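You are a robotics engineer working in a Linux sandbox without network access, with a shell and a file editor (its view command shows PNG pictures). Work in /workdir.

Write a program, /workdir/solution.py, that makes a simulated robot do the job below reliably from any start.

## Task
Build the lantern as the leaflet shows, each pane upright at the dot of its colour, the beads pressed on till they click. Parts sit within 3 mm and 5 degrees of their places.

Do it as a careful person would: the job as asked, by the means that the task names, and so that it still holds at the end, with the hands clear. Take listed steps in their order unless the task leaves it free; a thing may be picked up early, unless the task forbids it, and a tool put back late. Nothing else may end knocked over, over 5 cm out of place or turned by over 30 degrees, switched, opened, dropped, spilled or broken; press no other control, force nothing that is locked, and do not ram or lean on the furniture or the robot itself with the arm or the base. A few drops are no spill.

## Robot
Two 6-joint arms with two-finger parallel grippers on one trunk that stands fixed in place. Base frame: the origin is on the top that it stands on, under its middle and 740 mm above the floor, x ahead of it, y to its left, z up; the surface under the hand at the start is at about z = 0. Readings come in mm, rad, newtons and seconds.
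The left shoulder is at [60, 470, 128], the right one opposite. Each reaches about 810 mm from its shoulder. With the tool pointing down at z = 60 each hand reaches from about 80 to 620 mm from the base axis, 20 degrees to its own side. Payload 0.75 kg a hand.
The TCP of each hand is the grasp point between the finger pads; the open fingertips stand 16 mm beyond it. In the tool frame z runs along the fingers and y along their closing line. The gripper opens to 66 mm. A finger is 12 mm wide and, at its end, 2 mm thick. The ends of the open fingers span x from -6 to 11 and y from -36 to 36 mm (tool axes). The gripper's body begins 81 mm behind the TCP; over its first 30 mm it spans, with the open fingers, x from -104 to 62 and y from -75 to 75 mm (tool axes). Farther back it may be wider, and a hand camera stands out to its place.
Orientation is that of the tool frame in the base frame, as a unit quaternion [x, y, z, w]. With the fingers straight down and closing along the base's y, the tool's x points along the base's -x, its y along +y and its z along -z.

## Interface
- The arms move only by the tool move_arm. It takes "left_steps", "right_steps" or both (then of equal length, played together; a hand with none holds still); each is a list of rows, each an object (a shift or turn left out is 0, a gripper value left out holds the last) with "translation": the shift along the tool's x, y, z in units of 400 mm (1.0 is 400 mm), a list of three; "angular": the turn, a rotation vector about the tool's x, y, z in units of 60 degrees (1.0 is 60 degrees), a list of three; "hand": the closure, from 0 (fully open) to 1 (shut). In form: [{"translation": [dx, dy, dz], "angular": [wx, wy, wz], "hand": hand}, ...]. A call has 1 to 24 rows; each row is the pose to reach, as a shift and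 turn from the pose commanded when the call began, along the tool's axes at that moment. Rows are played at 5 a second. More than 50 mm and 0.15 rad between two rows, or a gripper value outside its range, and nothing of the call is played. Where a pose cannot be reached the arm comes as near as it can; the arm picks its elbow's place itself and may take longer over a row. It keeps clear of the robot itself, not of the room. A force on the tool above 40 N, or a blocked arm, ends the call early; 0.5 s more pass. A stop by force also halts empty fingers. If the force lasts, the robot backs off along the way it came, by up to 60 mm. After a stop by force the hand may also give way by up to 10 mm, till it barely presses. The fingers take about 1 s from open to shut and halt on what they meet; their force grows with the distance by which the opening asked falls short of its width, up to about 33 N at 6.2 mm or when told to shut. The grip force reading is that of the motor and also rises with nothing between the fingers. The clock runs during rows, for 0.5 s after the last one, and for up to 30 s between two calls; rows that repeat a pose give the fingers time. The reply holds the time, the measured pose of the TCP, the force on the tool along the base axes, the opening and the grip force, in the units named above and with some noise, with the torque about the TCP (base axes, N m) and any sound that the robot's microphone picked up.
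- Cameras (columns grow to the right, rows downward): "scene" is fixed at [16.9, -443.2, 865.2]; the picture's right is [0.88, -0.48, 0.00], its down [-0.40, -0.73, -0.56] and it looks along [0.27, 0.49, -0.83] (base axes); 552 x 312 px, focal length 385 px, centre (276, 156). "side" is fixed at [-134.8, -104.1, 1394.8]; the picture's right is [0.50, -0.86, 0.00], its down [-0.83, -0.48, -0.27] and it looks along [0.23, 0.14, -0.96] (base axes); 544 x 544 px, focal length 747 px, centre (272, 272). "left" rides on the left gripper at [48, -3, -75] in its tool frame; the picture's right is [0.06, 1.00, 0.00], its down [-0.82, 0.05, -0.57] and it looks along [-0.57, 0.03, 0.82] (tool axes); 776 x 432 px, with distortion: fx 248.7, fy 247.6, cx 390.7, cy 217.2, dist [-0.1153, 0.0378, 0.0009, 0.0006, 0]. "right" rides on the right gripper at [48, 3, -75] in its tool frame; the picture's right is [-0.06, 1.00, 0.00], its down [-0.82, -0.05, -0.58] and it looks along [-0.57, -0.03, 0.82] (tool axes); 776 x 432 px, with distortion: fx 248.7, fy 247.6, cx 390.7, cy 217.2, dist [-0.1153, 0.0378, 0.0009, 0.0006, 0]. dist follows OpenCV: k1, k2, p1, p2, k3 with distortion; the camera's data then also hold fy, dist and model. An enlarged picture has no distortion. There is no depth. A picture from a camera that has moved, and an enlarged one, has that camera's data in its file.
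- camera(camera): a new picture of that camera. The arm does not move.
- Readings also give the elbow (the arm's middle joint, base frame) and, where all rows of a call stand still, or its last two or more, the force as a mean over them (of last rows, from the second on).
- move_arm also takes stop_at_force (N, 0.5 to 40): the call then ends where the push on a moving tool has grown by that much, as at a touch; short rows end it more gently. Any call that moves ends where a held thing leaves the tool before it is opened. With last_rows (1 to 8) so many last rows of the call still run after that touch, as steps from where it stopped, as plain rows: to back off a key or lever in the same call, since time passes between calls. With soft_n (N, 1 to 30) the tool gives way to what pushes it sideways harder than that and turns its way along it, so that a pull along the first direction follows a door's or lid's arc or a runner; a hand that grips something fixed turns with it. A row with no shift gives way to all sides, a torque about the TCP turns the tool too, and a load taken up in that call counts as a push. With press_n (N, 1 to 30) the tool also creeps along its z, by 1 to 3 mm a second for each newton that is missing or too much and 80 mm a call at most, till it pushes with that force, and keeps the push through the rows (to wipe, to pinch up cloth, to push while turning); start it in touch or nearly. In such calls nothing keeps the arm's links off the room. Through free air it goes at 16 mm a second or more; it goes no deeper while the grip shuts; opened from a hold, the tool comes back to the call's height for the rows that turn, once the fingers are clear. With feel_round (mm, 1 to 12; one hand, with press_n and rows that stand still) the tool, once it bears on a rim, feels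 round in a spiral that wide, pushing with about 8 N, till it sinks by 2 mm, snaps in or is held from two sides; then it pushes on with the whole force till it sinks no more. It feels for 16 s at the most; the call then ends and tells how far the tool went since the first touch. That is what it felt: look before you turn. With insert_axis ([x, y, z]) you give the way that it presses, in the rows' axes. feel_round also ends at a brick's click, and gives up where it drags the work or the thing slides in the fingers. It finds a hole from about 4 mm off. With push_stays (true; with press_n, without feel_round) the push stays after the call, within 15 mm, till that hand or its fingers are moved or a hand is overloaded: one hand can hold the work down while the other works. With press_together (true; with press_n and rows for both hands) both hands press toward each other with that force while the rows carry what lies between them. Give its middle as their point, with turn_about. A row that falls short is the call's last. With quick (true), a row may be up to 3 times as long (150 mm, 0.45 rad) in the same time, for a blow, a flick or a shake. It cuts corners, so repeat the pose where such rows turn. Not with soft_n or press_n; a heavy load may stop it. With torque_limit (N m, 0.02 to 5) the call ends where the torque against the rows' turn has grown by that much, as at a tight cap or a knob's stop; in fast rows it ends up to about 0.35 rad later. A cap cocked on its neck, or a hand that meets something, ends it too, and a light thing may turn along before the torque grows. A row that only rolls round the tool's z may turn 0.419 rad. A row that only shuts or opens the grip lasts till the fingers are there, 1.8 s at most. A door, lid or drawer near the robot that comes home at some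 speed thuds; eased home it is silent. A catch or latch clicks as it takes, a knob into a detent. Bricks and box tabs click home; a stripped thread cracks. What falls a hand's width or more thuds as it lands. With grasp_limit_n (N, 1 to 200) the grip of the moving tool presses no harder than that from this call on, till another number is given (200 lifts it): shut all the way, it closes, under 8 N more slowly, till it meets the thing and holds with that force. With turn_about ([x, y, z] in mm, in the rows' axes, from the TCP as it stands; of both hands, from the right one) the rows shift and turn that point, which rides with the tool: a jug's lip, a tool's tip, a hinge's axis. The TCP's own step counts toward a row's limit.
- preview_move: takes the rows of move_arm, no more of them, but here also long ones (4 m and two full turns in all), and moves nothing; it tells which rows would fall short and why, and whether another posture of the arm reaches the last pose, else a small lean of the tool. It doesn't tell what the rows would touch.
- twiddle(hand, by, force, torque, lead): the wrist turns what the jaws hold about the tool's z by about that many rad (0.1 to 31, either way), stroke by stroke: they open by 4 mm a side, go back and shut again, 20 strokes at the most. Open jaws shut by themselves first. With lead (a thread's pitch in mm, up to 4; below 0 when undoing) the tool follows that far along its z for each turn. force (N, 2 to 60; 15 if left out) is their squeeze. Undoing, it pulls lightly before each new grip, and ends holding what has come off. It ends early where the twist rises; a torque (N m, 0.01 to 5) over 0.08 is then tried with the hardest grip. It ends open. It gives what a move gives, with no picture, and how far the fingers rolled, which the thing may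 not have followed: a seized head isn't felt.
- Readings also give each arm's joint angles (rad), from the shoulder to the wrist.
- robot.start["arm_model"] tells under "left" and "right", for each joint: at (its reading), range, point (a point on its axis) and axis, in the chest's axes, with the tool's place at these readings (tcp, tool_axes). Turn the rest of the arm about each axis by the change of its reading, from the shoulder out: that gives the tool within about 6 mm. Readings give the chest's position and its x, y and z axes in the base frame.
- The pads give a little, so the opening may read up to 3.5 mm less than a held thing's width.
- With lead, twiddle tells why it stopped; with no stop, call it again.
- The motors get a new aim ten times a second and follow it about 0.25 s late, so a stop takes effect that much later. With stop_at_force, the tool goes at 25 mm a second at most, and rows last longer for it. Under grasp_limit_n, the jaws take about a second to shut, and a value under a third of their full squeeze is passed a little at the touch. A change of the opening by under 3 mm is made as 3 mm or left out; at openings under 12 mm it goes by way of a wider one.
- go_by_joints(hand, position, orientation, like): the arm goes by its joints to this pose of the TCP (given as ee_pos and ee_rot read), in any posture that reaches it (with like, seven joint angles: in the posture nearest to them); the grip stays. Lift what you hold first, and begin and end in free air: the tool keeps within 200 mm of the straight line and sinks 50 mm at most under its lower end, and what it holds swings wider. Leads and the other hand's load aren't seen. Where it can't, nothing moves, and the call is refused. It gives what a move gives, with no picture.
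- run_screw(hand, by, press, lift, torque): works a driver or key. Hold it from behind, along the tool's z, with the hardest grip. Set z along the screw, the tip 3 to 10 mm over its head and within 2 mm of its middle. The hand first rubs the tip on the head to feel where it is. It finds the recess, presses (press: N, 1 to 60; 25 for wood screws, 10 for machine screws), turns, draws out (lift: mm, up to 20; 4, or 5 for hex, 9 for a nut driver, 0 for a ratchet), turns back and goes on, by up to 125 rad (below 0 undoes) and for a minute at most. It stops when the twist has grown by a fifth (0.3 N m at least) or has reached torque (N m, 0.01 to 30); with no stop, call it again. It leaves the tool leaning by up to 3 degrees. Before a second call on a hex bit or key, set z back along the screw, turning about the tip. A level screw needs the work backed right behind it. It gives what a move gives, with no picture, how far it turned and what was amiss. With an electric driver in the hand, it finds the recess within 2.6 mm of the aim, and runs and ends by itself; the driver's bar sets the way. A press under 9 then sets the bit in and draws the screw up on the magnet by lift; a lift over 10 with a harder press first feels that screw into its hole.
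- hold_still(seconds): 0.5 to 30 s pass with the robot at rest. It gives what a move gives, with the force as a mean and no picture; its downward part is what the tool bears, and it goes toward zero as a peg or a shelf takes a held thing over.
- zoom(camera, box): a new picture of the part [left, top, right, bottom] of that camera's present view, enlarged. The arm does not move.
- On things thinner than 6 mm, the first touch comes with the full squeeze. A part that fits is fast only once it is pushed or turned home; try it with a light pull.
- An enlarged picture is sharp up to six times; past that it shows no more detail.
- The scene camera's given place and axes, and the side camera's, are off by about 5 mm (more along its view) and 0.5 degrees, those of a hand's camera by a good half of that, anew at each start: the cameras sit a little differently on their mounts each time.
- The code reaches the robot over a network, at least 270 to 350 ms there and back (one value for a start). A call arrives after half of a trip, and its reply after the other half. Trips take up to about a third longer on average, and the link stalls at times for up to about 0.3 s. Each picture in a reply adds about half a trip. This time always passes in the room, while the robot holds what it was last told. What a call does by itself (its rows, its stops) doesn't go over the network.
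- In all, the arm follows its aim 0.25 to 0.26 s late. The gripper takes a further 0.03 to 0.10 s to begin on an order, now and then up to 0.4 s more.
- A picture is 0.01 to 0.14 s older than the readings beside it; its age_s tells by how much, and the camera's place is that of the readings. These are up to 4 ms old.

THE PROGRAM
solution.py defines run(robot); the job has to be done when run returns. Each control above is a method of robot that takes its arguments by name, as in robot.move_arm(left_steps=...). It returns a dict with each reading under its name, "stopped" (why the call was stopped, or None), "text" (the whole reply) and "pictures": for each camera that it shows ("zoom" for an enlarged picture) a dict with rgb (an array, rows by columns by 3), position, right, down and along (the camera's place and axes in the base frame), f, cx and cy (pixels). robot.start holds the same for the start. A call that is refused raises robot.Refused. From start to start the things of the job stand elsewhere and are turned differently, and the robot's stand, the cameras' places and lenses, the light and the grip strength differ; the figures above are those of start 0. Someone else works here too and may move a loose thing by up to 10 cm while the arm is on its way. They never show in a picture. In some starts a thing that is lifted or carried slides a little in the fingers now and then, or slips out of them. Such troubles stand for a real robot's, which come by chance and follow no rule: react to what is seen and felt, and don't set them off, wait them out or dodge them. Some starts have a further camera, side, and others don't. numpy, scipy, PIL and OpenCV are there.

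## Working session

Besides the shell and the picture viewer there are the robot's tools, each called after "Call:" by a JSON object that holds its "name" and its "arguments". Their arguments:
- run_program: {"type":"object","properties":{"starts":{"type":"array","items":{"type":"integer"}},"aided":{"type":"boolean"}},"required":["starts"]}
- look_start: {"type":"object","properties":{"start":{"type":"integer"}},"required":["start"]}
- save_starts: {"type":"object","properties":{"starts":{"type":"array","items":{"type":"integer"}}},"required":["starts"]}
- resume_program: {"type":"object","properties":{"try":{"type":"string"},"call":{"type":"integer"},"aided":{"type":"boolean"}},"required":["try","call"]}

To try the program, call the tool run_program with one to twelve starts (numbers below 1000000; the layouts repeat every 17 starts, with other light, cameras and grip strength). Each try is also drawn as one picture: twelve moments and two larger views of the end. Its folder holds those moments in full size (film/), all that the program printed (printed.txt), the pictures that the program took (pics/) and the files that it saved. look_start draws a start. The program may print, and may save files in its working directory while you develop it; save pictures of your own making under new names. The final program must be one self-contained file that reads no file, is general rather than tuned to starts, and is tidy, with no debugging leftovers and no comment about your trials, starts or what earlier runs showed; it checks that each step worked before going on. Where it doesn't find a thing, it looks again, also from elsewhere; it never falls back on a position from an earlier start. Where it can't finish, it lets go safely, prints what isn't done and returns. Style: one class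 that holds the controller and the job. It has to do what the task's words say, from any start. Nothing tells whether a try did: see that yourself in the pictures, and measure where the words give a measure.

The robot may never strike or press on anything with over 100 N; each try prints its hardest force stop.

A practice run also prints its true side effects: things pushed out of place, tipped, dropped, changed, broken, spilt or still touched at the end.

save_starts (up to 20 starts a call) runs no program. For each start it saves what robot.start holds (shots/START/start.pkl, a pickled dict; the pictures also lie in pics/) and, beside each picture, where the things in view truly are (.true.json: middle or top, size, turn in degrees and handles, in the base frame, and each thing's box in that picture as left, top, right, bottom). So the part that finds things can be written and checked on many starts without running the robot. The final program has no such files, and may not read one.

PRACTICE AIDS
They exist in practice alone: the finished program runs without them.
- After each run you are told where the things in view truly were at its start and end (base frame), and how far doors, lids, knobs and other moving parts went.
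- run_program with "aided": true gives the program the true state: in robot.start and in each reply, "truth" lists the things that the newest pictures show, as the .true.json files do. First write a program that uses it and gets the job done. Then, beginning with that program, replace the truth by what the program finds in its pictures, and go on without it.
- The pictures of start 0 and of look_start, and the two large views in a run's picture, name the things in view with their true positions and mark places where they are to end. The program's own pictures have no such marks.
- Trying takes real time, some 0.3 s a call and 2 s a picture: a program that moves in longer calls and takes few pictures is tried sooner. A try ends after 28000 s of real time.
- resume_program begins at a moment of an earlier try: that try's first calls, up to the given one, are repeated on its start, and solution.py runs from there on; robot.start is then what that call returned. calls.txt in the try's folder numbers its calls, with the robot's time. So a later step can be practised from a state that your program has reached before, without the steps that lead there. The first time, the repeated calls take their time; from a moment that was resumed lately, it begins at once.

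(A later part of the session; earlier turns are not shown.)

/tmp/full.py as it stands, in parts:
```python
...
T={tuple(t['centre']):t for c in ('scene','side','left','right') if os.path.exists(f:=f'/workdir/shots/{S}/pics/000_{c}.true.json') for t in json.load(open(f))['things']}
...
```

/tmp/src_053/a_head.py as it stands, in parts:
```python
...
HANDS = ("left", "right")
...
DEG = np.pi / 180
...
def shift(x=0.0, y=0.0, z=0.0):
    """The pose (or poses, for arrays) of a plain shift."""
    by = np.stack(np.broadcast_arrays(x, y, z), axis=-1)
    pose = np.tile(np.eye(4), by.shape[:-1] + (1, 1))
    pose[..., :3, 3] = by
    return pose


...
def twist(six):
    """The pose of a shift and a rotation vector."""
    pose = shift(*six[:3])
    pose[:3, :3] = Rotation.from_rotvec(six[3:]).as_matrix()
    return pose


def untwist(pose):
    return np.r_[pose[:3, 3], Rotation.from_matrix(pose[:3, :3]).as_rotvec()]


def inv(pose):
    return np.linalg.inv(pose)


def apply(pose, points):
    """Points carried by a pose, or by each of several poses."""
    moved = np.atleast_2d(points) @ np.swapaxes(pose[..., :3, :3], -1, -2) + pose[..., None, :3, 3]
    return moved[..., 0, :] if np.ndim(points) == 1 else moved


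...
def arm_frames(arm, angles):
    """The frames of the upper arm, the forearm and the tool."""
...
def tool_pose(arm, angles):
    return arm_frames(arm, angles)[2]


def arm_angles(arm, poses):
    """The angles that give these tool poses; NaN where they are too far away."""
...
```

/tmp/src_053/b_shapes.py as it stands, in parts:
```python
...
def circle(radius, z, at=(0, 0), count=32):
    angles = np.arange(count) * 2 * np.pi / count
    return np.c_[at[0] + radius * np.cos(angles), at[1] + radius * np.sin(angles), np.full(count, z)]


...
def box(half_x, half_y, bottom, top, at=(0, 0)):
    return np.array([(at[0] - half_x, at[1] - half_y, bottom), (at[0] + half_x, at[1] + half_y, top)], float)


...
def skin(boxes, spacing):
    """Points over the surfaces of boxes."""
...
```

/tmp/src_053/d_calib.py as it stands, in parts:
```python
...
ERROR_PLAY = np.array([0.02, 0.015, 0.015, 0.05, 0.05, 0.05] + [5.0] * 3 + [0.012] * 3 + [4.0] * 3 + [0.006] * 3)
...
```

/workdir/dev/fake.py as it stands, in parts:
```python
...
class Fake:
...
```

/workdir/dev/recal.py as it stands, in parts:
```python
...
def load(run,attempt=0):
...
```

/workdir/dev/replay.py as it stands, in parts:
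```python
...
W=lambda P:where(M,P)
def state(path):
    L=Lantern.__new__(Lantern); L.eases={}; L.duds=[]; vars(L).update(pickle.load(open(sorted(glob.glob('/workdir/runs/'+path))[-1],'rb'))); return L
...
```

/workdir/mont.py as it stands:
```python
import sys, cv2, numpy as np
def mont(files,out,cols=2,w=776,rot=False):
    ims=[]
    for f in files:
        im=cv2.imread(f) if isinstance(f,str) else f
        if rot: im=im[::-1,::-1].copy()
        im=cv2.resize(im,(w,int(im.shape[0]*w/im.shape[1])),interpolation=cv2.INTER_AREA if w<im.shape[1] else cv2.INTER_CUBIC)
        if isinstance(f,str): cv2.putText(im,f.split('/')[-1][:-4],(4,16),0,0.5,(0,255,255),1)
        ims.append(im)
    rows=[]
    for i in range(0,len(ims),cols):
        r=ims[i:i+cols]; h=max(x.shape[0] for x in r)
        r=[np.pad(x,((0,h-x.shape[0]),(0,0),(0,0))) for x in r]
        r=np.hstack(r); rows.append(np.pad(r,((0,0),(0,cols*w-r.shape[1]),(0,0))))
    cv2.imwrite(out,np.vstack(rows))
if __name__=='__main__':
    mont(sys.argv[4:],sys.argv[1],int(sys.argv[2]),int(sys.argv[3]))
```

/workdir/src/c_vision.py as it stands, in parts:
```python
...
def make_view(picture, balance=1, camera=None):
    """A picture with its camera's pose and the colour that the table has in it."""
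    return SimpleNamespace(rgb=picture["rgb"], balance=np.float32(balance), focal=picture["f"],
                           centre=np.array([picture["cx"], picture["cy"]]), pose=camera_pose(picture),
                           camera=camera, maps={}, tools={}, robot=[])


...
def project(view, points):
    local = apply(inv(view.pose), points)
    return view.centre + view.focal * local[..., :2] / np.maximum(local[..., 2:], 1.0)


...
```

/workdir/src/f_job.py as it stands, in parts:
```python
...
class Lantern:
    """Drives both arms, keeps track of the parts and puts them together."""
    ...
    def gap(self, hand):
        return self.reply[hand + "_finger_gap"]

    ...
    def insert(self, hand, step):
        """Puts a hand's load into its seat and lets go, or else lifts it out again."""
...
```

```bash
cd /workdir/dev; cat > /tmp/full3.py <<'E'
import sys; sys.path.insert(0,'/workdir/dev')
from replay import *
nom,S=pickle.load(open(f'/tmp/full_{sys.argv[1]}.pkl','rb'))
for h in sys.argv[2:]:
  arm=nom[h]
  for c,a,p in S:
    if c!=h: continue
    R=tool_pose(arm,a); T=p@inv(arm.camera); d=untwist(inv(R)@T); w=(T@shift(z=-200)-R@shift(z=-200))[:3,3]
    print(np.degrees(a).round(),'tool',d[:3].round(1),np.degrees(d[3:]).round(2),'| %.1f %.2f'%(np.linalg.norm(d[:3]),np.degrees(np.linalg.norm(d[3:]))),'world',(T-R)[:3,3].round(1),'wrist',w.round(1))
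E
OMP_NUM_THREADS=1 python3 /tmp/full3.py 054_start136 left;  (OMP_NUM_THREADS=1 python3 /tmp/full.py 054_start142 >/dev/null &  OMP_NUM_THREADS=1 python3 /tmp/full.py 054_start133 > /dev/null; wait); for r in 142 133; do python3 /tmp/full2.py 054_start$r | grep -A1 -E '^(left|right)' | sed -n '1,2p;6,7p'; done; python3 /tmp/full3.py 054_start142 left
```

```text
[ 11.  90. -63. -17. 113. -70.] tool [12.3 -6.8 -3.5] [-2.33  3.27 -1.31] | 14.4 4.22 world [  2.5 -12.3   7.1] wrist [13.5 -3.8  5.6]
[-43.  99. -70. -18. 120. -51.] tool [  0.7   6.4 -13.6] [ 0.32  4.87 -0.98] | 15.0 4.98 world [ 2.1  8.6 12.1] wrist [18.6  9.2  7.8]
[-47.  89. -57. -11.  96. -93.] tool [-6.1  0.9 -8.3] [-3.31  3.63 -2.61] | 10.3 5.56 world [2.8 8.  5.9] wrist [19.9  8.6  7.5]
[ -33.   81.  -69.  -31.   87. -105.] tool [ -1.1  -2.3 -13.9] [-3.56  3.05 -3.  ] | 14.1 5.56 world [ 3.8  7.8 11.1] wrist [18.7 11.9  6. ]
[ -33.   81.  -69.  -31.   87. -105.] tool [ -1.2  -2.6 -13.8] [-3.54  3.01 -3.02] | 14.1 5.54 world [ 4.1  7.8 11.1] wrist [18.9 11.8  6. ]
[-68.  94. -82.  13.  81.  29.] tool [14.8  2.1 -3.2] [ 5.24  0.88 -3.68] | 15.3 6.46 world [ 3.1 15.   0.6] wrist [20.  11.1  7.1]
[-85.  58. -34.  33. 113.  62.] tool [16.6 -4.2  3.6] [ 5.39 -1.97 -1.36] | 17.5 5.90 world [ 8.4 15.1  2.4] wrist [25.3  7.4 10. ]
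[-49.  59. -30.   1.  85.  75.] tool [14.2 -2.3 -3.9] [ 4.18 -2.73 -3.17] | 15.0 5.91 world [ 5.2 14.   0.1] wrist [21.5 15.4  6.1]
[-112.   95.  -81.   50.   98.   86.] tool [  8.5 -22.1   6.4] [ 4.26 -4.34 -2.59] | 24.5 6.61 world [15.3 19.  -2.4] wrist [23.3  4.7 11. ]
[-112.   95.  -81.   50.   98.   86.] tool [  8.7 -22.6   6. ] [ 4.19 -4.35 -2.56] | 24.9 6.55 world [15.2 19.6 -2.1] wrist [23.4  5.5 11.3]
[ -54.  114. -112.  -28.   26.  -59.] tool [-5.7  1.5 -6.1] [-0.7   2.51 -6.02] | 8.5 6.56 world [2.8 8.  0.8] wrist [11.3 10.6  2.7]
[ -8. 109. -99. -66.  69. -42.] tool [  0.2 -10.1  -8.6] [ 1.25  3.75 -3.75] | 13.3 5.45 world [ 2.   6.3 11.5] wrist [10.7 11.7  2.3]
[ -94.  124. -106.   27.   46.  108.] tool [  6.9 -18.   -5.7] [ 2.16 -2.98 -5.72] | 20.1 6.80 world [14.6 12.9 -4.5] wrist [18.4  8.5  6.9]
left [ 0.58  0.17  0.05 -2.53  1.79  4.12] [5.87 1.36 0.72] [-0.37  0.22  0.21] [ 0.61  0.29 -2.56] [ 0.05 -0.21 -0.08]
    [0.79 0.7  0.45 0.36 0.46 0.83 0.49 0.72 0.32 0.31 1.98 1.   0.63]
right [-0.57 -0.4   0.15  2.33  0.1  -2.75] [ 0.08 -3.99  1.21] [ 0.08 -0.2  -0.2 ] [ 1.2  -1.14  6.35] [-0.21 -0.08 -0.12]
    [1.17 1.46 0.97 0.3  0.33 0.47 0.39 0.21 0.4  0.57 0.66 0.66 0.94]
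left [ 0.12  0.52 -0.08 -0.75 -1.11 -2.01] [-1.88 -0.22  1.93] [0.56 0.2  0.04] [ 0.81  3.58 -1.41] [ 0.13  0.05 -0.01]
    [2.54 0.65 0.4  0.87 0.83 0.27 0.46 0.66 0.46 0.44 0.65 0.89 0.87]
right [-0.03 -0.18  0.08 -0.82 -3.29 -0.18] [-12.11   1.51   1.77] [ 0.03  0.08 -0.01] [ 1.49 -1.02  0.99] [0.12 0.07 0.03]
    [1.94 1.09 2.23 0.4  0.56 0.69 0.93 1.09 0.46 0.63 0.65 0.49 1.05]
[  5.  84. -55. -12. 119. -45.] tool [ 2.2 -1.4 -4.4] [0.83 2.97 4.69] | 5.1 5.62 world [-0.7 -1.7  4.8] wrist [5.2 7.2 2.9]
[-43.  99. -70. -18. 120. -51.] tool [ 2.1  5.3 -8.6] [1.05 2.92 4.82] | 10.3 5.74 world [-0.3  6.8  7.8] wrist [9.8 9.6 4.8]
[-48.  89. -57. -11.  96. -93.] tool [-2.2  2.6 -6.8] [-1.27  2.68  3.64] | 7.6 4.69 world [-1.   6.   4.5] wrist [9.  8.6 4.6]
[-17.  91. -76. -28.  93. -79.] tool [ 2.3 -0.  -7.1] [-0.41  3.01  3.63] | 7.5 4.73 world [-1.4  1.9  7.1] wrist [5.7 8.6 3.2]
[-17.  91. -76. -28.  93. -79.] tool [ 2.   0.1 -7.4] [-0.37  3.03  3.64] | 7.7 4.75 world [-1.4  2.3  7.2] wrist [5.6 9.2 3.2]
[ -52.  103.  -87.    6.   76. -154.] tool [-3.4 -0.7 -2.8] [-2.77 -0.22  2.67] | 4.5 3.85 world [-0.9  4.2  1.2] wrist [8.1 5.8 4.3]
[-71.  84. -69.  30.  99.  68.] tool [ 7.  -4.5  1.3] [ 2.96 -2.03  3.74] | 8.4 5.19 world [1.6 8.2 0.4] wrist [12.6  5.8  5.9]
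[-34.  58. -28.  16. 105.  45.] tool [ 4.9  2.1 -1.1] [ 3.28 -0.59  4.06] | 5.4 5.25 world [0.1 5.2 1.7] wrist [ 9.9 10.   5.5]
[-39.  94. -76.   2.  86. 114.] tool [ 2.6 -2.6 -2.6] [ 0.47 -3.04  3.16] | 4.5 4.41 world [0.3 4.  2. ] wrist [10.2  7.4  4.4]
[-39.  94. -76.   2.  86. 114.] tool [ 2.6 -3.1 -2.4] [ 0.41 -3.07  3.13] | 4.7 4.40 world [0.2 4.4 1.7] wrist [10.2  8.   4. ]
[ -34.  127. -118.  -30.   35.  -57.] tool [-0.9 -0.2 -2.7] [0.31 1.66 1.59] | 2.9 2.32 world [-0.7  2.5  1.1] wrist [3.7 6.3 0.3]
[  15.  134. -109.  -58.   70.  -59.] tool [ 3.4 -3.9 -0.9] [0.5  2.36 2.75] | 5.3 3.66 world [-0.6 -1.7  5. ] wrist [3.1 4.4 0.6]
[ -74.  121. -115.   60.   57.   22.] tool [13.8 -4.9  2.3] [2.78 1.33 2.03] | 14.8 3.69 world [ 5.7 12.4 -5.7] wrist [7.4 6.7 3.3]
```

```bash
cd /workdir/dev; cat > /tmp/full4.py <<'E'
import sys; sys.path.insert(0,'/workdir/dev')
from replay import *
pts=skin([box(120,80,300,500)],999)
for run in sys.argv[1:]:
  nom,S=pickle.load(open(f'/tmp/full_054_start{run}.pkl','rb'))
  for h in HANDS:
    s=[(a,p) for c,a,p in S if c==h]; N=nom[h]; A=np.array([a for a,p in s]); P=inv(np.array([p for a,p in s])); R=tool_pose(N,A)
    def after(e): return N.root@twist(e[6:12])@inv(N.root)@tool_pose(N,A+e[:6])
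    def before(e): return tool_pose(N,arm_angles(N,N.root@twist(e[6:12])@inv(N.root)@R)+e[:6])
    def posonly(e):
        T=tool_pose(N,A+e[:6]); T[:,:3,3]=(N.root@twist(e[6:12])@inv(N.root)@T)[:,:3,3]; return T
    for f in (after,before,posonly):
        def res(x):
            e=x*ERROR_PLAY*(1+2*np.isin(np.arange(18),(6,7,8))); return (apply(P@f(e)@N.camera@twist(e[12:]),pts)-pts)*(1,1,.4),e
        x=least_squares(lambda x:np.r_[res(x)[0].ravel()/.5,x],np.zeros(18)).x; r,e=res(x)
        print(run,h,f.__name__,np.degrees(e[:6]),e[6:9].round(1),np.degrees(e[9:12]),np.sqrt((r**2).sum(2).mean(1)).round(1),'%.2f'%np.sqrt((r**2).sum(2).mean()))
E
OMP_NUM_THREADS=1 python3 /tmp/full4.py 136 142 133
```

```text
136 left after [ 0.74  0.17  0.29 -3.66  3.25 -1.78] [10.9  4.2  3.4] [-0.28  0.88  0.27] [4.  1.2 0.8 1.1 1.4 1.2 1.3 0.9 1.8 2.  3.5 2.4 3.1] 2.16
136 left before [ 0.92  0.58 -0.12 -3.81  3.36 -1.67] [12.9  2.2  2.5] [-0.1   0.9   0.33] [2.9 0.8 0.6 0.7 0.9 0.8 0.8 0.9 0.8 1.1 1.6 1.4 2.1] 1.36
136 left posonly [ 0.88 -0.08  0.38 -4.18  3.33 -2.3 ] [ 5.4 -1.   0.9] [-1.18  1.31  0.8 ] [4.2 1.6 1.1 1.  1.3 1.8 1.4 1.2 1.7 1.9 2.9 3.1 3.1] 2.23
136 right after [-0.06 -0.33  0.16  0.04 -0.49  0.87] [-2.4 -0.1  1.2] [ 0.01 -0.14 -0.02] [1.3 0.4 0.9 0.5 0.5 0.2 0.3 0.3 0.5 0.8 0.4 0.4 0.7] 0.62
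136 right before [-0.06 -0.32  0.15  0.04 -0.49  0.87] [-2.3 -0.1  1.2] [ 0.01 -0.14 -0.02] [1.3 0.5 0.9 0.5 0.5 0.2 0.4 0.3 0.5 0.8 0.3 0.5 0.7] 0.62
136 right posonly [-0.03 -0.27  0.14  0.02 -0.5   0.83] [-1.8 -0.1  1.1] [-0.01 -0.21 -0.08] [1.3 0.7 0.9 0.3 0.4 0.4 0.5 0.2 0.5 0.6 0.3 0.5 0.6] 0.62
142 left after [ 0.58  0.17  0.05 -2.53  1.79  4.12] [5.9 1.4 0.7] [-0.37  0.22  0.21] [0.8 0.7 0.4 0.4 0.5 0.8 0.5 0.7 0.3 0.3 2.  1.  0.6] 0.81
142 left before [ 0.58  0.24 -0.11 -2.55  1.78  4.12] [6.7 1.4 0.7] [-0.35  0.21  0.21] [0.7 0.5 0.4 0.3 0.3 0.7 0.4 0.5 0.3 0.3 1.2 0.7 0.4] 0.58
142 left posonly [ 0.76  0.22  0.03 -2.76  1.76  3.93] [ 5.2 -1.7 -1.3] [-0.93  0.26  0.17] [1.3 1.2 1.1 0.7 0.7 0.7 0.7 0.5 0.5 0.6 1.6 1.8 0.9] 1.01
142 right after [-0.57 -0.4   0.15  2.33  0.1  -2.75] [ 0.1 -4.   1.2] [ 0.08 -0.2  -0.2 ] [1.2 1.5 1.  0.3 0.3 0.5 0.4 0.2 0.4 0.6 0.7 0.7 0.9] 0.75
142 right before [-0.57 -0.37  0.11  2.31  0.1  -2.76] [ 0.  -3.9  1.4] [ 0.08 -0.16 -0.2 ] [1.1 1.5 0.9 0.3 0.4 0.5 0.4 0.2 0.4 0.6 0.6 0.7 0.9] 0.74
142 right posonly [-0.78 -0.28  0.16  2.28  0.09 -2.83] [ 0.7 -3.8  0.8] [ 0.02 -0.18  0.06] [1.4 1.6 0.9 0.3 0.3 0.7 0.3 0.2 0.6 0.6 0.7 0.4 1. ] 0.81
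133 left after [ 0.12  0.52 -0.08 -0.75 -1.11 -2.01] [-1.9 -0.2  1.9] [0.56 0.2  0.04] [2.5 0.6 0.4 0.9 0.8 0.3 0.5 0.7 0.5 0.4 0.6 0.9 0.9] 0.94
133 left before [ 0.13  0.54 -0.09 -0.76 -1.13 -2.  ] [-1.8 -0.2  2. ] [0.59 0.21 0.05] [2.5 0.6 0.4 0.9 0.8 0.3 0.5 0.7 0.4 0.4 0.7 0.8 0.9] 0.93
133 left posonly [ 0.22 -0.01  0.05 -0.68 -0.99 -1.91] [-1.   1.8  2.8] [ 0.59 -0.19 -0.15] [3.1 1.  0.6 0.7 0.7 0.4 0.2 0.4 0.4 0.5 0.5 1.  0.5] 1.04
133 right after [-0.03 -0.18  0.08 -0.82 -3.29 -0.18] [-12.1   1.5   1.8] [ 0.03  0.08 -0.01] [1.9 1.1 2.2 0.4 0.6 0.7 0.9 1.1 0.5 0.6 0.7 0.5 1.1] 1.09
133 right before [ 0.03 -0.09 -0.08 -0.95 -3.33 -0.13] [-11.1   1.7   1.7] [0.04 0.09 0.01] [2.1 1.1 2.  0.4 0.6 0.4 0.9 0.8 0.5 0.6 0.5 0.7 0.7] 1.02
133 right posonly [ 0.01 -0.09 -0.02 -0.78 -3.32 -0.11] [-13.3   1.5   2.9] [-0.02  0.3  -0.12] [1.8 1.1 2.2 0.5 0.6 0.5 0.9 1.  0.5 0.6 0.5 0.5 1.1] 1.05
```

```bash
cd /workdir/dev; (for r in 054_start143 053_start125 053_start127; do OMP_NUM_THREADS=1 python3 /tmp/full.py $r >/dev/null; done & for r in 053_start121 054_start137 053_start123; do OMP_NUM_THREADS=1 python3 /tmp/full.py $r >/dev/null; done; wait); cat > /tmp/full5.py <<'E'
import sys; sys.path.insert(0,'/workdir/dev')
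from replay import *
pts=skin([box(120,80,300,500)],999)
def grav(arm,a):
    def U(a):
        u,f,t=arm_frames(arm,a); return 9.81e-3*(1.0*apply(t,(-8,0,-130))[:,2]+0.9*apply(f,(200,0,0))[:,2]+1.3*apply(u,(170,0,0))[:,2])
    return np.array([(U(a+1e-4*e)-U(a))/1e-4 for e in np.eye(6)]).T
tab={}
for f in sorted(glob.glob('/tmp/full_05*.pkl')):
  nom,S=pickle.load(open(f,'rb'))
  for h in HANDS:
    s=[(a,p) for c,a,p in S if c==h][2:]; N=nom[h]; A=np.array([a for a,p in s]); P=inv(np.array([p for a,p in s])); R=tool_pose(N,A); g=grav(N,A)
    G=lambda six: N.root@twist(six)@inv(N.root)
    def after(e,x): return G(e[6:12])@tool_pose(N,A+e[:6])
    def before(e,x): return tool_pose(N,arm_angles(N,G(e[6:12])@R)+e[:6])
    def both(e,x): return G(x[:6]*ERROR_PLAY[6:12])@before(e,x)
    def twice(e,x): return G(-e[6:12])@tool_pose(N,arm_angles(N,G(2*e[6:12])@R)+e[:6])
    def flex(e,x): return tool_pose(N,arm_angles(N,G(e[6:12])@R)+e[:6]+x[:6]*g/(1,5,5,1,1,1)*.3*DEG)
    def lin(e,x,back=0):
        T=R
        for it in range(1+4*back):
            a=arm_angles(N,T); T0=tool_pose(N,a); T1=G(e[6:12]*1e-3)@tool_pose(N,a+1e-3*e[:6]); T=R.copy()
            T[:,:3,3]+=(T1-T0)[:,:3,3]*1e3; T[:,:3,:3]=Rotation.from_rotvec(Rotation.from_matrix((T1@inv(T0))[:,:3,:3]).as_rotvec()*1e3).as_matrix()@R[:,:3,:3]
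        return T
    def linback(e,x): return lin(e,x,1)
    out=[]
    for m in (after,before,both,twice,flex,lin,linback):
        def res(x):
            e=x[:18]*ERROR_PLAY*(1+np.isin(np.arange(18),(6,7,8))); return (apply(P@m(e,x[18:])@N.camera@twist(e[12:]),pts)-pts)*(1,1,.4),e
        x=least_squares(lambda x:np.r_[res(x)[0].ravel()/.5,x],np.zeros(24)).x; r,e=res(x); out.append(np.sqrt((r**2).sum(2).mean()))
        if m is before: eb=e
    print(f[-7:-4],h[0],np.array(out),np.degrees(eb[:6]),eb[6:9].round(1),np.degrees(eb[9:12]),flush=True); tab[f,h]=out
print('after before both twice flex lin linback',np.mean(list(tab.values()),0))
E
OMP_NUM_THREADS=1 python3 /tmp/full5.py
```

```text
121 l [0.38 0.36 0.35 0.36 0.29 0.37 0.36] [-0.18 -0.02 -0.3   0.83  1.05  1.23] [ 4.1 -0.2  1.5] [ 0.07 -0.1  -0.06]
121 r [0.66 0.58 0.52 0.57 0.53 0.68 0.57] [-0.44  0.41 -0.18  1.63  1.31  3.55] [ 3.6 -1.9  2. ] [ 0.02  0.43 -0.16]
123 l [0.49 0.47 0.32 0.97 0.41 0.41 0.45] [ 0.63 -0.04 -0.95 -2.64 -3.1  -1.59] [-7.3  1.4  3.3] [-0.1  -0.44  0.23]
123 r [0.76 0.74 0.72 0.73 0.69 0.75 0.75] [ 0.28  0.29 -0.19 -0.68  0.74  1.73] [ 5.3 -2.3  0.2] [-0.21 -0.04  0.1 ]
125 l [0.69 0.72 0.52 0.87 0.51 0.72 0.83] [ 0.78  0.25  0.04 -2.66  1.88  4.36] [5.4 2.5 1.1] [-0.31  0.38  0.28]
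125 r [1.12 1.11 1.1  1.11 1.05 1.12 1.11] [-0.46 -0.16 -0.18  2.31 -0.06 -2.73] [-0.3 -3.2  2.8] [ 0.09  0.07 -0.17]
127 l [0.39 0.39 0.32 0.39 0.38 0.4  0.37] [-0.39 -0.05 -0.19  1.64 -0.47  0.07] [ 0.2 -1.   1.6] [ 0.14 -0.06 -0.14]
127 r [0.43 0.41 0.39 0.4  0.37 0.42 0.42] [ 0.68  0.27 -0.31 -2.64 -0.46  1.5 ] [0.7 2.1 1.3] [-0.34  0.11  0.24]
133 l [0.31 0.29 0.28 0.29 0.26 0.3  0.29] [ 0.18 -0.25  0.16 -0.71 -1.01 -1.92] [-3.  -0.2  0.9] [-0.06 -0.05  0.07]
133 r [0.76 0.59 0.48 0.65 0.55 0.78 0.59] [ 0.11 -0.03  0.09 -0.91 -3.34 -0.05] [-9.9  0.9  0.7] [-0.12  0.17  0.04]
136 l [1.66 1.03 0.92 1.19 0.83 1.82 1.  ] [ 0.92  0.53 -0.05 -3.74  3.3  -1.68] [11.8  3.1  3.1] [-0.09  0.91  0.33]
136 r [0.38 0.39 0.38 0.39 0.37 0.38 0.39] [-0.01 -0.31  0.24  0.07 -0.49  0.89] [-1.6 -0.6  1. ] [-0.08 -0.08 -0.  ]
137 l [0.53 0.51 0.47 0.61 0.44 0.53 0.52] [-0.35 -0.1   0.03  1.84  1.64 -0.69] [ 3.9 -1.5  3.6] [ 0.24  0.25 -0.12]
137 r [0.41 0.41 0.41 0.41 0.4  0.42 0.41] [ 0.28 -0.01 -0.14 -0.88 -0.7   1.63] [-2.2 -1.5  1.5] [-0.25 -0.09  0.1 ]
142 l [0.8  0.54 0.33 0.38 0.43 0.9  0.54] [ 0.6   0.28 -0.1  -2.55  1.76  4.13] [6.2 1.4 0.8] [-0.32  0.23  0.22]
142 r [0.5  0.51 0.46 0.53 0.42 0.52 0.49] [-0.55 -0.27  0.06  2.35  0.05 -2.77] [ 0.2 -4.4  1.6] [ 0.03 -0.12 -0.2 ]
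143 l [0.69 0.66 0.6  0.63 0.58 0.73 0.62] [ 0.48 -0.47  0.14 -1.91  1.05  2.47] [1.2 1.6 3. ] [ 0.01 -0.13  0.17]
143 r [0.49 0.5  0.46 0.56 0.47 0.48 0.51] [ 0.55  0.15  0.42 -2.43  1.67 -1.11] [3.2 0.7 0.8] [-0.43  0.39  0.2 ]
after before both twice flex lin linback [0.64 0.57 0.5  0.61 0.5  0.65 0.57]
```

```bash
cd /workdir/dev; python3 - <<'E'
s=open('/tmp/full5.py').read()
a=s.index("    def twice"); b=s.index("    out=[]")
s=s[:a]+'''    def fk(T,e): return tool_pose(N,arm_angles(N,T)+e[:6])
    def tcp(e,x):
        T=R.copy(); T[:,:3,3]+=e[6:9]; T[:,:3,:3]=twist(e[6:12])[:3,:3]@R[:,:3,:3]; return fk(T,e)
    def pos(e,x):
        T=R.copy(); T[:,:3,3]=(G(e[6:12])@R)[:,:3,3]; return fk(T,e)
    def sep(e,x):
        T=G(e[6:12])@R; T[:,:3,:3]=Rotation.from_rotvec(x[:3]*.01).as_matrix()@T[:,:3,:3]; return fk(T,e)
    def toolside(e,x): return fk(G(e[6:12])@R@twist(x[:6]*ERROR_PLAY[6:12]),e)
    def scale(e,x):
        T=G(e[6:12])@R; T[:,:3,3]+=(R[:,:3,3]-(300,0,300))*x[:3]*.01; return fk(T,e)
    def gain(e,x): a=arm_angles(N,G(e[6:12])@R); return tool_pose(N,a+e[:6]+x[:6]*(a-(0,1.5,-1.3,0,1.3,0))*.005)
    def shiftonly(e,x): return fk(shift(*e[6:9])@R,e)
'''+s[b:]
s=s.replace("(after,before,both,twice,flex,lin,linback)","(before,both,tcp,pos,sep,toolside,scale,gain,shiftonly)").replace("'after before both twice flex lin linback'","'before,both,tcp,pos,sep,toolside,scale,gain,shiftonly'").replace(",np.degrees(eb[:6]),eb[6:9].round(1),np.degrees(eb[9:12])","")
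open('/tmp/full6.py','w').write(s)
E
OMP_NUM_THREADS=1 python3 /tmp/full6.py; grep -n "measure\|tipped\|eased\|choose\|way_on" ../runs/055_start136/log.txt | sed -n 1,45p | cut -c1-190
```

```text
121 l [0.36 0.35 0.34 0.38 0.33 0.31 0.32 0.27 0.42]
121 r [0.58 0.52 0.56 0.71 0.55 0.47 0.48 0.5  0.87]
123 l [0.47 0.32 0.5  0.75 0.43 0.37 0.44 0.38 1.08]
123 r [0.74 0.72 0.75 0.76 0.73 0.73 0.66 0.64 0.79]
125 l [0.72 0.52 0.63 1.03 0.59 0.48 0.68 0.54 1.29]
125 r [1.11 1.1  1.11 1.12 1.1  1.03 1.04 0.97 1.14]
127 l [0.39 0.32 0.36 0.42 0.36 0.34 0.37 0.38 0.44]
127 r [0.41 0.39 0.41 0.47 0.39 0.36 0.35 0.35 0.49]
133 l [0.29 0.28 0.28 0.29 0.27 0.28 0.27 0.24 0.29]
133 r [0.59 0.48 0.59 0.61 0.57 0.52 0.58 0.56 0.65]
136 l [1.03 0.92 1.1  1.57 0.96 0.88 0.96 0.83 2.05]
136 r [0.39 0.38 0.4  0.38 0.38 0.38 0.37 0.37 0.46]
137 l [0.51 0.47 0.53 0.62 0.49 0.51 0.5  0.44 0.64]
137 r [0.41 0.41 0.47 0.45 0.4  0.4  0.39 0.37 0.63]
142 l [0.54 0.33 0.58 0.75 0.49 0.31 0.47 0.46 0.98]
142 r [0.51 0.46 0.53 0.49 0.48 0.5  0.46 0.4  0.55]
143 l [0.66 0.6  0.6  0.6  0.57 0.6  0.55 0.58 0.7 ]
143 r [0.5  0.46 0.57 0.7  0.5  0.44 0.49 0.48 0.72]
before,both,tcp,pos,sep,toolside,scale,gain,shiftonly [0.57 0.5  0.57 0.67 0.53 0.5  0.52 0.49 0.79]
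14:[69 169s] choose light left at (253.9 356.3 0.0|0.0 0.0 0.0) tilt 0
18:[85 214s] measure True part (-0.1 0.5 0.9|-0.4 -1.3 -0.0) base (-0.3 0.2 0.0|0.0 0.0 0.0) wr [ 1.9 -1.2  1.7] S70  ba74/596 li70/262 []
20:[89 223s] measure True part (0.2 -0.0 0.2|0.0 0.1 0.0) base (-0.0 1.3 0.0|0.0 0.0 0.1) wr [0.4 0.7 0.7] S46 0.25:46/1:51/5:57 ba77/380 li46/192 []
27:[96 239s]    eased (-0.5 1.5 3.8|0.1 0.3 -0.2) F 0 1 0
28:[98 244s]    tipped [ 0.87 -0.5 ] (0.7 -0.6 3.5|0.2 -0.2 -0.2) F -6 10 1
30:[100 247s]    eased (-0.8 0.3 3.5|0.2 -0.2 -0.2) F -3 7 1
31:[102 247s] measure True part (0.0 0.0 -0.1|-0.0 0.0 -0.0) base (0.7 1.9 0.0|0.0 0.0 0.0) wr [-0.  -0.4  0.3] S62 0.25:62/1:61/5:63 ba73/339 li62/200 []
32:[105 250s] measure True part (0.1 -0.1 0.1|0.0 0.0 0.0) base (1.0 1.5 0.0|0.0 0.0 0.1) wr [-0.4  0.1 -0.5] S47 0.25:47/1:49/5:56 ba78/344 li47/196 []
39:[112 266s]    eased (-0.2 1.7 3.5|0.2 0.2 -0.1) F 2 -3 5
40:[114 271s]    tipped [ 0.87 -0.5 ] (0.6 0.0 3.7|0.3 0.1 -0.0) F -5 9 1
42:[116 274s]    eased (-1.1 1.1 3.6|0.4 0.0 -0.0) F 0 -2 4
43:[119 276s] measure True part (-0.0 0.0 0.0|-0.0 -0.0 -0.0) base (1.5 2.2 0.0|0.0 0.0 -0.0) wr [ 0.3 -0.4  0.1] S50 0.25:50/1:54/5:56 ba78/342 li50/203 []
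51:[127 294s]    eased (0.8 0.6 4.7|0.2 0.1 -0.2) F 7 -11 6
52:[129 299s]    tipped [-0.87  0.5 ] (-1.1 2.8 3.8|0.4 0.0 -0.2) F 6 -10 1
54:[131 302s]    eased (0.2 0.6 3.7|0.4 0.3 -0.3) F 3 -3 5
55:[134 304s] measure True part (-0.1 -0.0 -0.1|-0.0 -0.0 -0.0) base (1.2 1.5 0.0|0.0 0.0 0.2) wr [-0.1  0.2  0.2] S55 0.25:55/1:54/5:58 ba77/342 li55/197 []
60:[139 315s]    eased (-0.3 0.8 3.9|0.1 0.3 -0.2) F -1 2 0
61:[141 320s]    tipped [ 0.87 -0.5 ] (0.6 -0.2 4.0|0.5 0.2 0.0) F -5 9 2
63:[143 323s]    eased (-1.1 0.9 4.0|0.5 0.2 0.0) F 0 1 1
64:[146 325s] measure True part (-0.1 0.0 0.1|-0.0 0.0 0.0) base (1.6 2.4 0.0|0.0 0.0 -0.1) wr [ 0.1 -0.3  0.1] S61 0.25:61/1:57/5:62 ba82/343 li61/198 []
73:[155 344s]    eased (-0.1 2.4 3.9|0.4 0.4 -0.2) F 0 1 3
74:[157 350s]    tipped [ 0.87 -0.5 ] (0.7 1.0 3.9|0.7 0.1 -0.2) F -4 8 3
76:[159 353s]    eased (-0.9 2.1 3.9|0.7 -0.2 0.1) F -1 0 2
77:[162 355s] measure True part (0.1 0.1 -0.1|0.0 -0.0 -0.0) base (2.1 3.3 0.0|0.0 0.0 0.1) wr [ 0.3 -0.5 -0.2] S61 0.25:61/1:62/5:61 ba77/341 li61/199 []
84:[169 371s]    eased (0.5 -0.9 5.1|0.0 -0.1 -0.3) F -1 2 4
85:[171 376s]    tipped [-0.87  0.5 ] (-1.5 2.2 4.2|0.1 -0.1 -0.1) F 6 -10 4
87:[173 379s]    eased (0.3 1.3 4.2|0.3 0.1 -0.1) F 2 -3 4
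88:[176 381s] measure True part (0.0 -0.0 -0.0|-0.0 0.0 0.0) base (0.8 1.2 0.0|0.0 0.0 0.1) wr [-0.7  1.   0.1] S62 0.25:62/1:61/5:59 ba79/343 li62/190 []
95:[183 396s]    eased (0.9 1.6 4.2|0.2 -0.1 -0.3) F 1 -1 4
96:[185 402s]    tipped [ 0.87 -0.5 ] (1.6 0.8 4.0|0.6 0.3 -0.1) F -5 9 2
98:[187 404s]    eased (-0.0 1.9 3.9|0.6 0.3 -0.1) F 3 -4 3
101:[195 419s] measure True part (0.4 0.2 -0.6|0.1 -1.5 -0.0) base (1.3 0.5 0.0|0.0 0.0 0.0) wr [-0.  -0.9 -1.2] S63 1:63/5:72 ba75/594 li63/267 []
103:[199 429s] measure True part (-0.0 0.0 0.2|-0.0 0.1 -0.0) base (0.6 1.0 0.0|0.0 0.0 0.2) wr [0.8 0.8 0.6] S59 0.25:59/1:68/5:66 ba75/376 li59/190 []
112:[208 449s]    eased (1.5 0.1 4.8|0.2 -0.1 -0.4) F -4 6 1
113:[210 454s]    tipped [-0.87  0.5 ] (-0.7 2.4 4.1|0.4 -0.3 -0.5) F 6 -11 2
115:[212 457s]    eased (0.9 1.5 4.0|0.3 0.1 -0.1) F 3 -6 6
116:[215 459s] measure True part (-0.1 0.0 -0.1|-0.0 -0.1 -0.0) base (0.2 1.0 0.0|0.0 0.0 0.1) wr [-0.6  0.2 -0. ] S56 0.25:56/1:66/5:63 ba89/424 li56/193 []
123:[222 475s]    eased (1.8 0.4 5.1|0.1 -0.2 -0.1) F -4 7 2
124:[224 480s]    tipped [-0.87  0.5 ] (-0.8 2.5 4.4|0.2 0.2 -0.5) F 6 -11 3
126:[226 483s]    eased (1.0 0.5 4.2|0.0 0.3 -0.4) F -3 3 3
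127:[229 485s] measure True part (0.0 -0.0 -0.0|0.0 0.0 -0.0) base (0.8 1.0 0.0|0.0 0.0 0.1) wr [-0.1 -0.1  0.2] S60 0.25:60/1:65/5:67 ba88/426 li60/193 []
135:[237 504s]    eased (1.0 0.0 5.4|-0.1 -0.0 -0.1) F 0 0 6
136:[239 509s]    tipped [-0.87  0.5 ] (-0.2 2.4 4.7|0.3 -0.2 -0.2) F 3 -3 2
138:[241 512s]    eased (1.5 1.4 4.6|0.2 0.1 -0.2) F -2 4 6
139:[244 514s] measure True part (0.0 -0.0 0.1|0.0 0.0 0.0) base (0.2 0.5 0.0|0.0 0.0 0.0) wr [-0.3  0.2 -0.1] S61 0.25:61/1:68/5:67 ba88/425 li61/195 []
```

```bash
cd /workdir/runs/055_start136; ls | head -20 | tr '\n' ' '; sed -n 19,45p ../../dev/wrap.py | cut -c1-260
```

```text
calls.txt ck_0069_survey.pkl ck_0077_took_light.pkl ck_0085_lined.pkl ck_0195_lined.pkl ck_0305_set.pkl ck_0319_took_light.pkl ck_0326_lined.pkl ck_0421_lined.pkl ck_0519_set.pkl ck_0525_took_light.pkl ck_0535_lined.pkl ck_0628_lined.pkl ck_0719_trouble.pkl ck_0739_recovered.pkl ck_0745_set.pkl ck_0756_took_light.pkl ck_0763_lined.pkl ck_0839_lined.pkl ck_0847_set.pkl def make(M):
    class Dev(M.Lantern):
        def __init__(s,robot,state=None):
            s.logf=open('log.txt','w'); spy=Spy(robot,s.log); s.npic=0; s.t0=time.time()
            if state: s.eases={}; s.duds=[]; vars(s).update(pickle.load(open(state,'rb'))); s.robot=spy; spy.n=s.calls; s.troubles=(RuntimeError,robot.Refused)
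            else: M.Lantern.__init__(s,spy)
        def log(s,*a): print(f'[{s.robot.n} {s.robot.t:.0f}s]',*a,file=s.logf,flush=True)
        def save(s,tag):
            s.calls=s.robot.n; pickle.dump({k:v for k,v in vars(s).items() if k not in('robot','logf','t0','troubles','eases')},open(f'ck_{s.calls:04d}_{tag}.pkl','wb')); s.log('CHECKPOINT',tag,f'real {time.time()-s.t0:.0f} cpu {time.process_time():.0f}')
        def draw(s,views,tag,things=None):
            for v in views:
                im=np.clip(v.rgb/v.balance*120,0,255).astype(np.uint8)[...,::-1].copy()
                for t in things or s.scene:
                    l=M.outline(v,t,s.scene+[x for x in things or [] if not any(x is y for y in s.scene)],250)
                    for (x,y),o in zip(l.pixels,l.outer): cv2.circle(im,(int(x),int(y)),1 if o else 0,(0,255,0) if o else (255,0,255),-1)
                s.npic+=1; cv2.putText(im,f'{s.npic} c{s.robot.n} {tag}',(4,18),0,.6,(0,255,255),2); cv2.imwrite(f'v{s.npic:03d}_{tag}.jpg',im)
    def trace(name,show=lambda s,a,r:'',before=None):
        if not hasattr(M.Lantern,name): return
        f=getattr(M.Lantern,name)
        def g(s,*a,**k):
            if before: before(s,a)
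            try: r=f(s,*a,**k)
            except Exception as e:
                if not getattr(e,'seen',0): e.seen=1; s.log('RAISE in',name,repr(e))
                raise
            x=show(s,a,r)
            if x is not None: s.log(name,x)
```

```bash
cd /workdir/runs/055_start136; ls v*.jpg | head -14 | tr '\n' ' '; cd /workdir; diff <(cat /tmp/src_053/c_vision.py) src/c_vision.py; cmp solution.py /tmp/solution_v1.py && echo same
```

```text
v001_locate_light.jpg v002_measure_light.jpg v003_measure_light.jpg v004_measure_light.jpg v005_measure_light.jpg v006_measure_light.jpg v007_measure_light.jpg v008_measure_light.jpg v009_measure_light.jpg v010_measure_light.jpg v011_measure_light.jpg v012_measure_light.jpg v013_measure_light.jpg v014_measure_light.jpg 25a26,35
> def unclipped(view, hue, saturation):
>     """A picture relative to the table's colour. Where it is overexposed, it is taken to be a little
>     brighter still if that brings it nearer to this hue and saturation."""
>     rgb, rows = view.rgb / view.balance, np.any(view.rgb > 250, axis=2)
>     tint = cv2.cvtColor(np.float32([[(hue, saturation, 1)]]), cv2.COLOR_HSV2RGB)[0]
>     raised = np.minimum(tint * np.max(rgb[rows] / tint, axis=1, keepdims=True), 1.16 * rgb[rows])
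>     rgb[rows] = np.where(view.rgb[rows] > 250, raised, rgb[rows])
>     return rgb
> 
> 
37c47
<         smooth = cv2.GaussianBlur(view.rgb / view.balance, (0, 0), 0.8)
---
>         smooth = cv2.GaussianBlur(unclipped(view, middle, min(np.exp((pale + vivid) / 2), 0.7)), (0, 0), 0.8)
same
```

```bash
cd /workdir/runs/055_start136; python3 ../../mont.py /tmp/m.png 2 776 v005_measure_light.jpg v006_measure_light.jpg v007_measure_light.jpg v008_measure_light.jpg && echo ok
```

```text
ok
```

View /tmp/m.png

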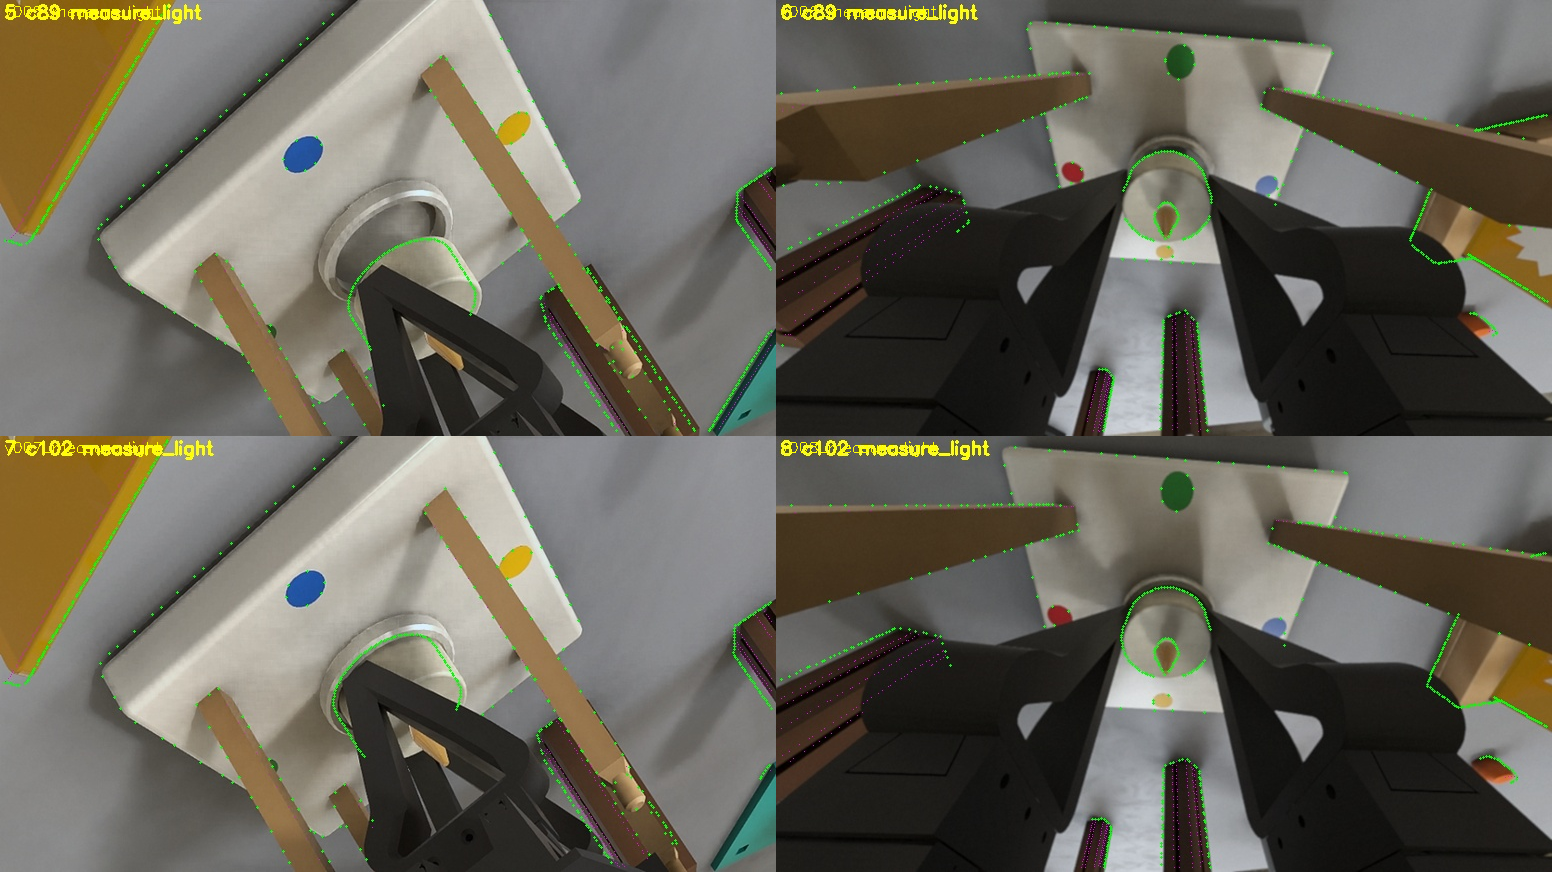

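```bash
cd /workdir/dev; cat > /tmp/tips0.py <<'E'
import sys; sys.path.insert(0,'/workdir/dev')
from recal import *
K=state('055_start136/ck_0069_survey.pkl')
for h in HANDS: d=untwist(inv(K.nominal[h].camera)@K.arms[h].camera); print(h,d[:3],np.degrees(d[3:]))
for S in (121,122,123,124,125,136,142):
    L=Lantern(Fake(S)); print(S,[W(L.nominal[h].camera) for h in HANDS],L.lenses['left']['f'],L.gap('left'))
ims=[]
for run,n in (('055_start136',1),('055_start136',5),('053_start121',2),('053_start124',4)):
    S=int(run.split('start')[1]); L=Lantern(Fake(S)); h='left' if n<4 else 'right'
    fs=sorted(glob.glob(f'/workdir/runs/{run}/pics/*_zoom.json')); p=json.load(open(fs[n])); p['rgb']=cv2.imread(fs[n][:-4]+'png')
    v=make_view(p); v.pose=L.nominal[h].camera; pts=np.array([(x,s*y,z) for s in(-1,1) for x in (-6,6) for y,z in((33,16),(35,16),(33,0))]); px=project(v,pts)
    c=px.mean(0).astype(int); lo=c-(110,40); im=cv2.resize(np.uint8(255*(p['rgb'][lo[1]:lo[1]+95,lo[0]:lo[0]+220]/255)**.6),None,fx=4,fy=4,interpolation=cv2.INTER_CUBIC)
    for (x,y),q in zip((px-lo)*4,pts): cv2.circle(im,(int(x),int(y)),2,(0,0,255) if q[0]>0 else (0,255,0),-1)
    ims.append(im)
cv2.imwrite('/tmp/m.png',np.vstack([np.hstack(ims[:2]),np.hstack(ims[2:])]))
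E
python3 /tmp/tips0.py; sed -n 34,110p ../src/b_shapes.py
```

```text
left [-0.12 -0.9  -1.56] [ 0.03 -0.23 -0.19]
right [ 0.38 -3.3  -1.48] [ 0.01 -0.13 -0.08]
121 ['(46.7 -3.2 -74.9|-28.1 -26.5 83.6)', '(46.7 2.8 -75.7|-26.8 -28.6 90.3)'] 248.7 66.0
122 ['(48.5 -3.5 -75.0|-28.1 -26.5 83.7)', '(48.3 2.1 -75.5|-26.9 -28.6 90.3)'] 248.7 66.0
123 ['(47.6 -1.7 -74.8|-28.1 -26.4 83.6)', '(48.5 3.9 -75.9|-26.9 -28.4 90.3)'] 248.7 66.1
124 ['(48.7 -2.7 -74.9|-28.1 -26.3 83.7)', '(48.8 2.4 -75.6|-26.9 -28.4 90.4)'] 248.7 66.0
125 ['(46.6 -3.8 -75.1|-28.1 -26.3 83.7)', '(46.4 2.4 -75.6|-26.8 -28.5 90.3)'] 248.7 66.0
136 ['(48.2 -2.1 -74.9|-28.1 -26.5 83.6)', '(48.4 3.1 -75.5|-26.9 -28.5 90.2)'] 248.7 66.0
142 ['(46.8 -1.9 -74.8|-28.1 -26.3 83.7)', '(47.8 4.3 -75.7|-26.9 -28.4 90.3)'] 248.7 66.1

def circle(radius, z, at=(0, 0), count=32):
    angles = np.arange(count) * 2 * np.pi / count
    return np.c_[at[0] + radius * np.cos(angles), at[1] + radius * np.sin(angles), np.full(count, z)]


def oblong(half_x, half_y, z, at=(0, 0), corner=0.0):
    if not corner:
        return np.array([(at[0] + i * half_x, at[1] + j * half_y, z) for i, j in CORNERS], float)
    arcs = circle(corner, z, at, 12)[np.arange(4)[:, None] * 3 + np.arange(4) - 12]
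    return np.vstack(arcs + oblong(half_x - corner, half_y - corner, 0)[:, None])


def box(half_x, half_y, bottom, top, at=(0, 0)):
    return np.array([(at[0] - half_x, at[1] - half_y, bottom), (at[0] + half_x, at[1] + half_y, top)], float)


def edges(start, end, face, other_face, outward, sharp):
    """Rows of: both ends, the normals of both faces, the way out of the colour, and whether the
    edge shows even where it is no outline."""
    parts = np.broadcast_arrays(start, end, face, other_face, outward)
    return np.c_[np.concatenate(parts, axis=-1).reshape(-1, 15), np.full(parts[0].size // 3, sharp)]


def loft(rings, sharp_rings=(), sharp_sides=False, place=np.eye(4)):
    """The edges of a convex body through rings that are stacked along z."""
    rings = apply(place, np.array(rings))
    ahead = np.roll(rings, -1, axis=1)
    sides = unit(np.cross(ahead[1:] - rings[:-1], rings[1:] - ahead[:-1]))
    cap = np.broadcast_to(place[:3, 2], sides[:1].shape)
    faces = np.concatenate([-cap, sides, cap])
    behind = np.roll(sides, 1, axis=1)
    return np.vstack([edges(rings[:-1], rings[1:], sides, behind, sides + behind, sharp_sides)]
                     + [edges(rings[i], ahead[i], faces[i], faces[i + 1], faces[i] + faces[i + 1], i in sharp_rings)
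                        for i in range(len(rings))])


def mark(ring, face=(0, 0, 1), filled=False):
    """A closed line on a face; filled, it is the outline of a patch of colour."""
    ahead = np.roll(ring, -1, axis=0)
    return edges(ring, ahead, face, face, unit(np.cross(ahead - ring, face)) * filled, True)


def slab(half_x, half_y, height, bevel):
    """A plate with rounded edges."""
    angles = np.linspace(0, QUARTER, 4)
    rims = [(bevel * (1 - np.cos(a)), bevel * (1 - np.sin(a))) for a in angles[::-1]]
    rims += [(bevel * (1 - np.cos(a)), height - bevel * (1 - np.sin(a))) for a in angles]
    return loft([oblong(half_x - inset, half_y - inset, z, corner=bevel - inset + 0.1) for inset, z in rims])


def skin(boxes, spacing):
    """Points over the surfaces of boxes."""
    points = []
    for low, high in boxes:
        counts = np.ceil((high - low) / spacing).astype(int) + 1
        grid = np.array(list(itertools.product(*map(np.linspace, low, high, counts))))
        points.append(grid[np.any((grid == low) | (grid == high), axis=1)])
    return np.vstack(points)


def shape(lines, boxes, signs=(), symmetry=4, spacing=8.0):
    """lines: pairs of a colour and its edges. signs: what shows the thing from afar, as a weight,
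    a colour and the points where that colour is (or, with a weight below 0, is not)."""
    return SimpleNamespace(edges=np.vstack([part for _, part in lines]),
                           colours=np.concatenate([[colour] * len(part) for colour, part in lines]),
                           boxes=np.array(boxes), cloud=skin(boxes, spacing), signs=signs, symmetry=symmetry)


@functools.cache
def base_shape():
    lines, boxes = [("white", slab(62, 62, DECK, 3.0))], [box(62, 62, 0, DECK), box(22, 22, DECK, DECK + 2.5)]
    for at in np.array(CORNERS) * PITCH:
        rod = loft([oblong(half, half, z, at) for half, z in ((4, DECK), (4, 112), (2.7, 116))], (0,), True)
        tip = loft([circle(r, z, at, 16) for r, z in ((2.7, 116), (3, 121), (3, 123), (2, ROD_TIP))])
        lines += [("wood", rod), ("wood", tip)]
        boxes.append(box(4, 4, DECK, ROD_TIP, at))
```

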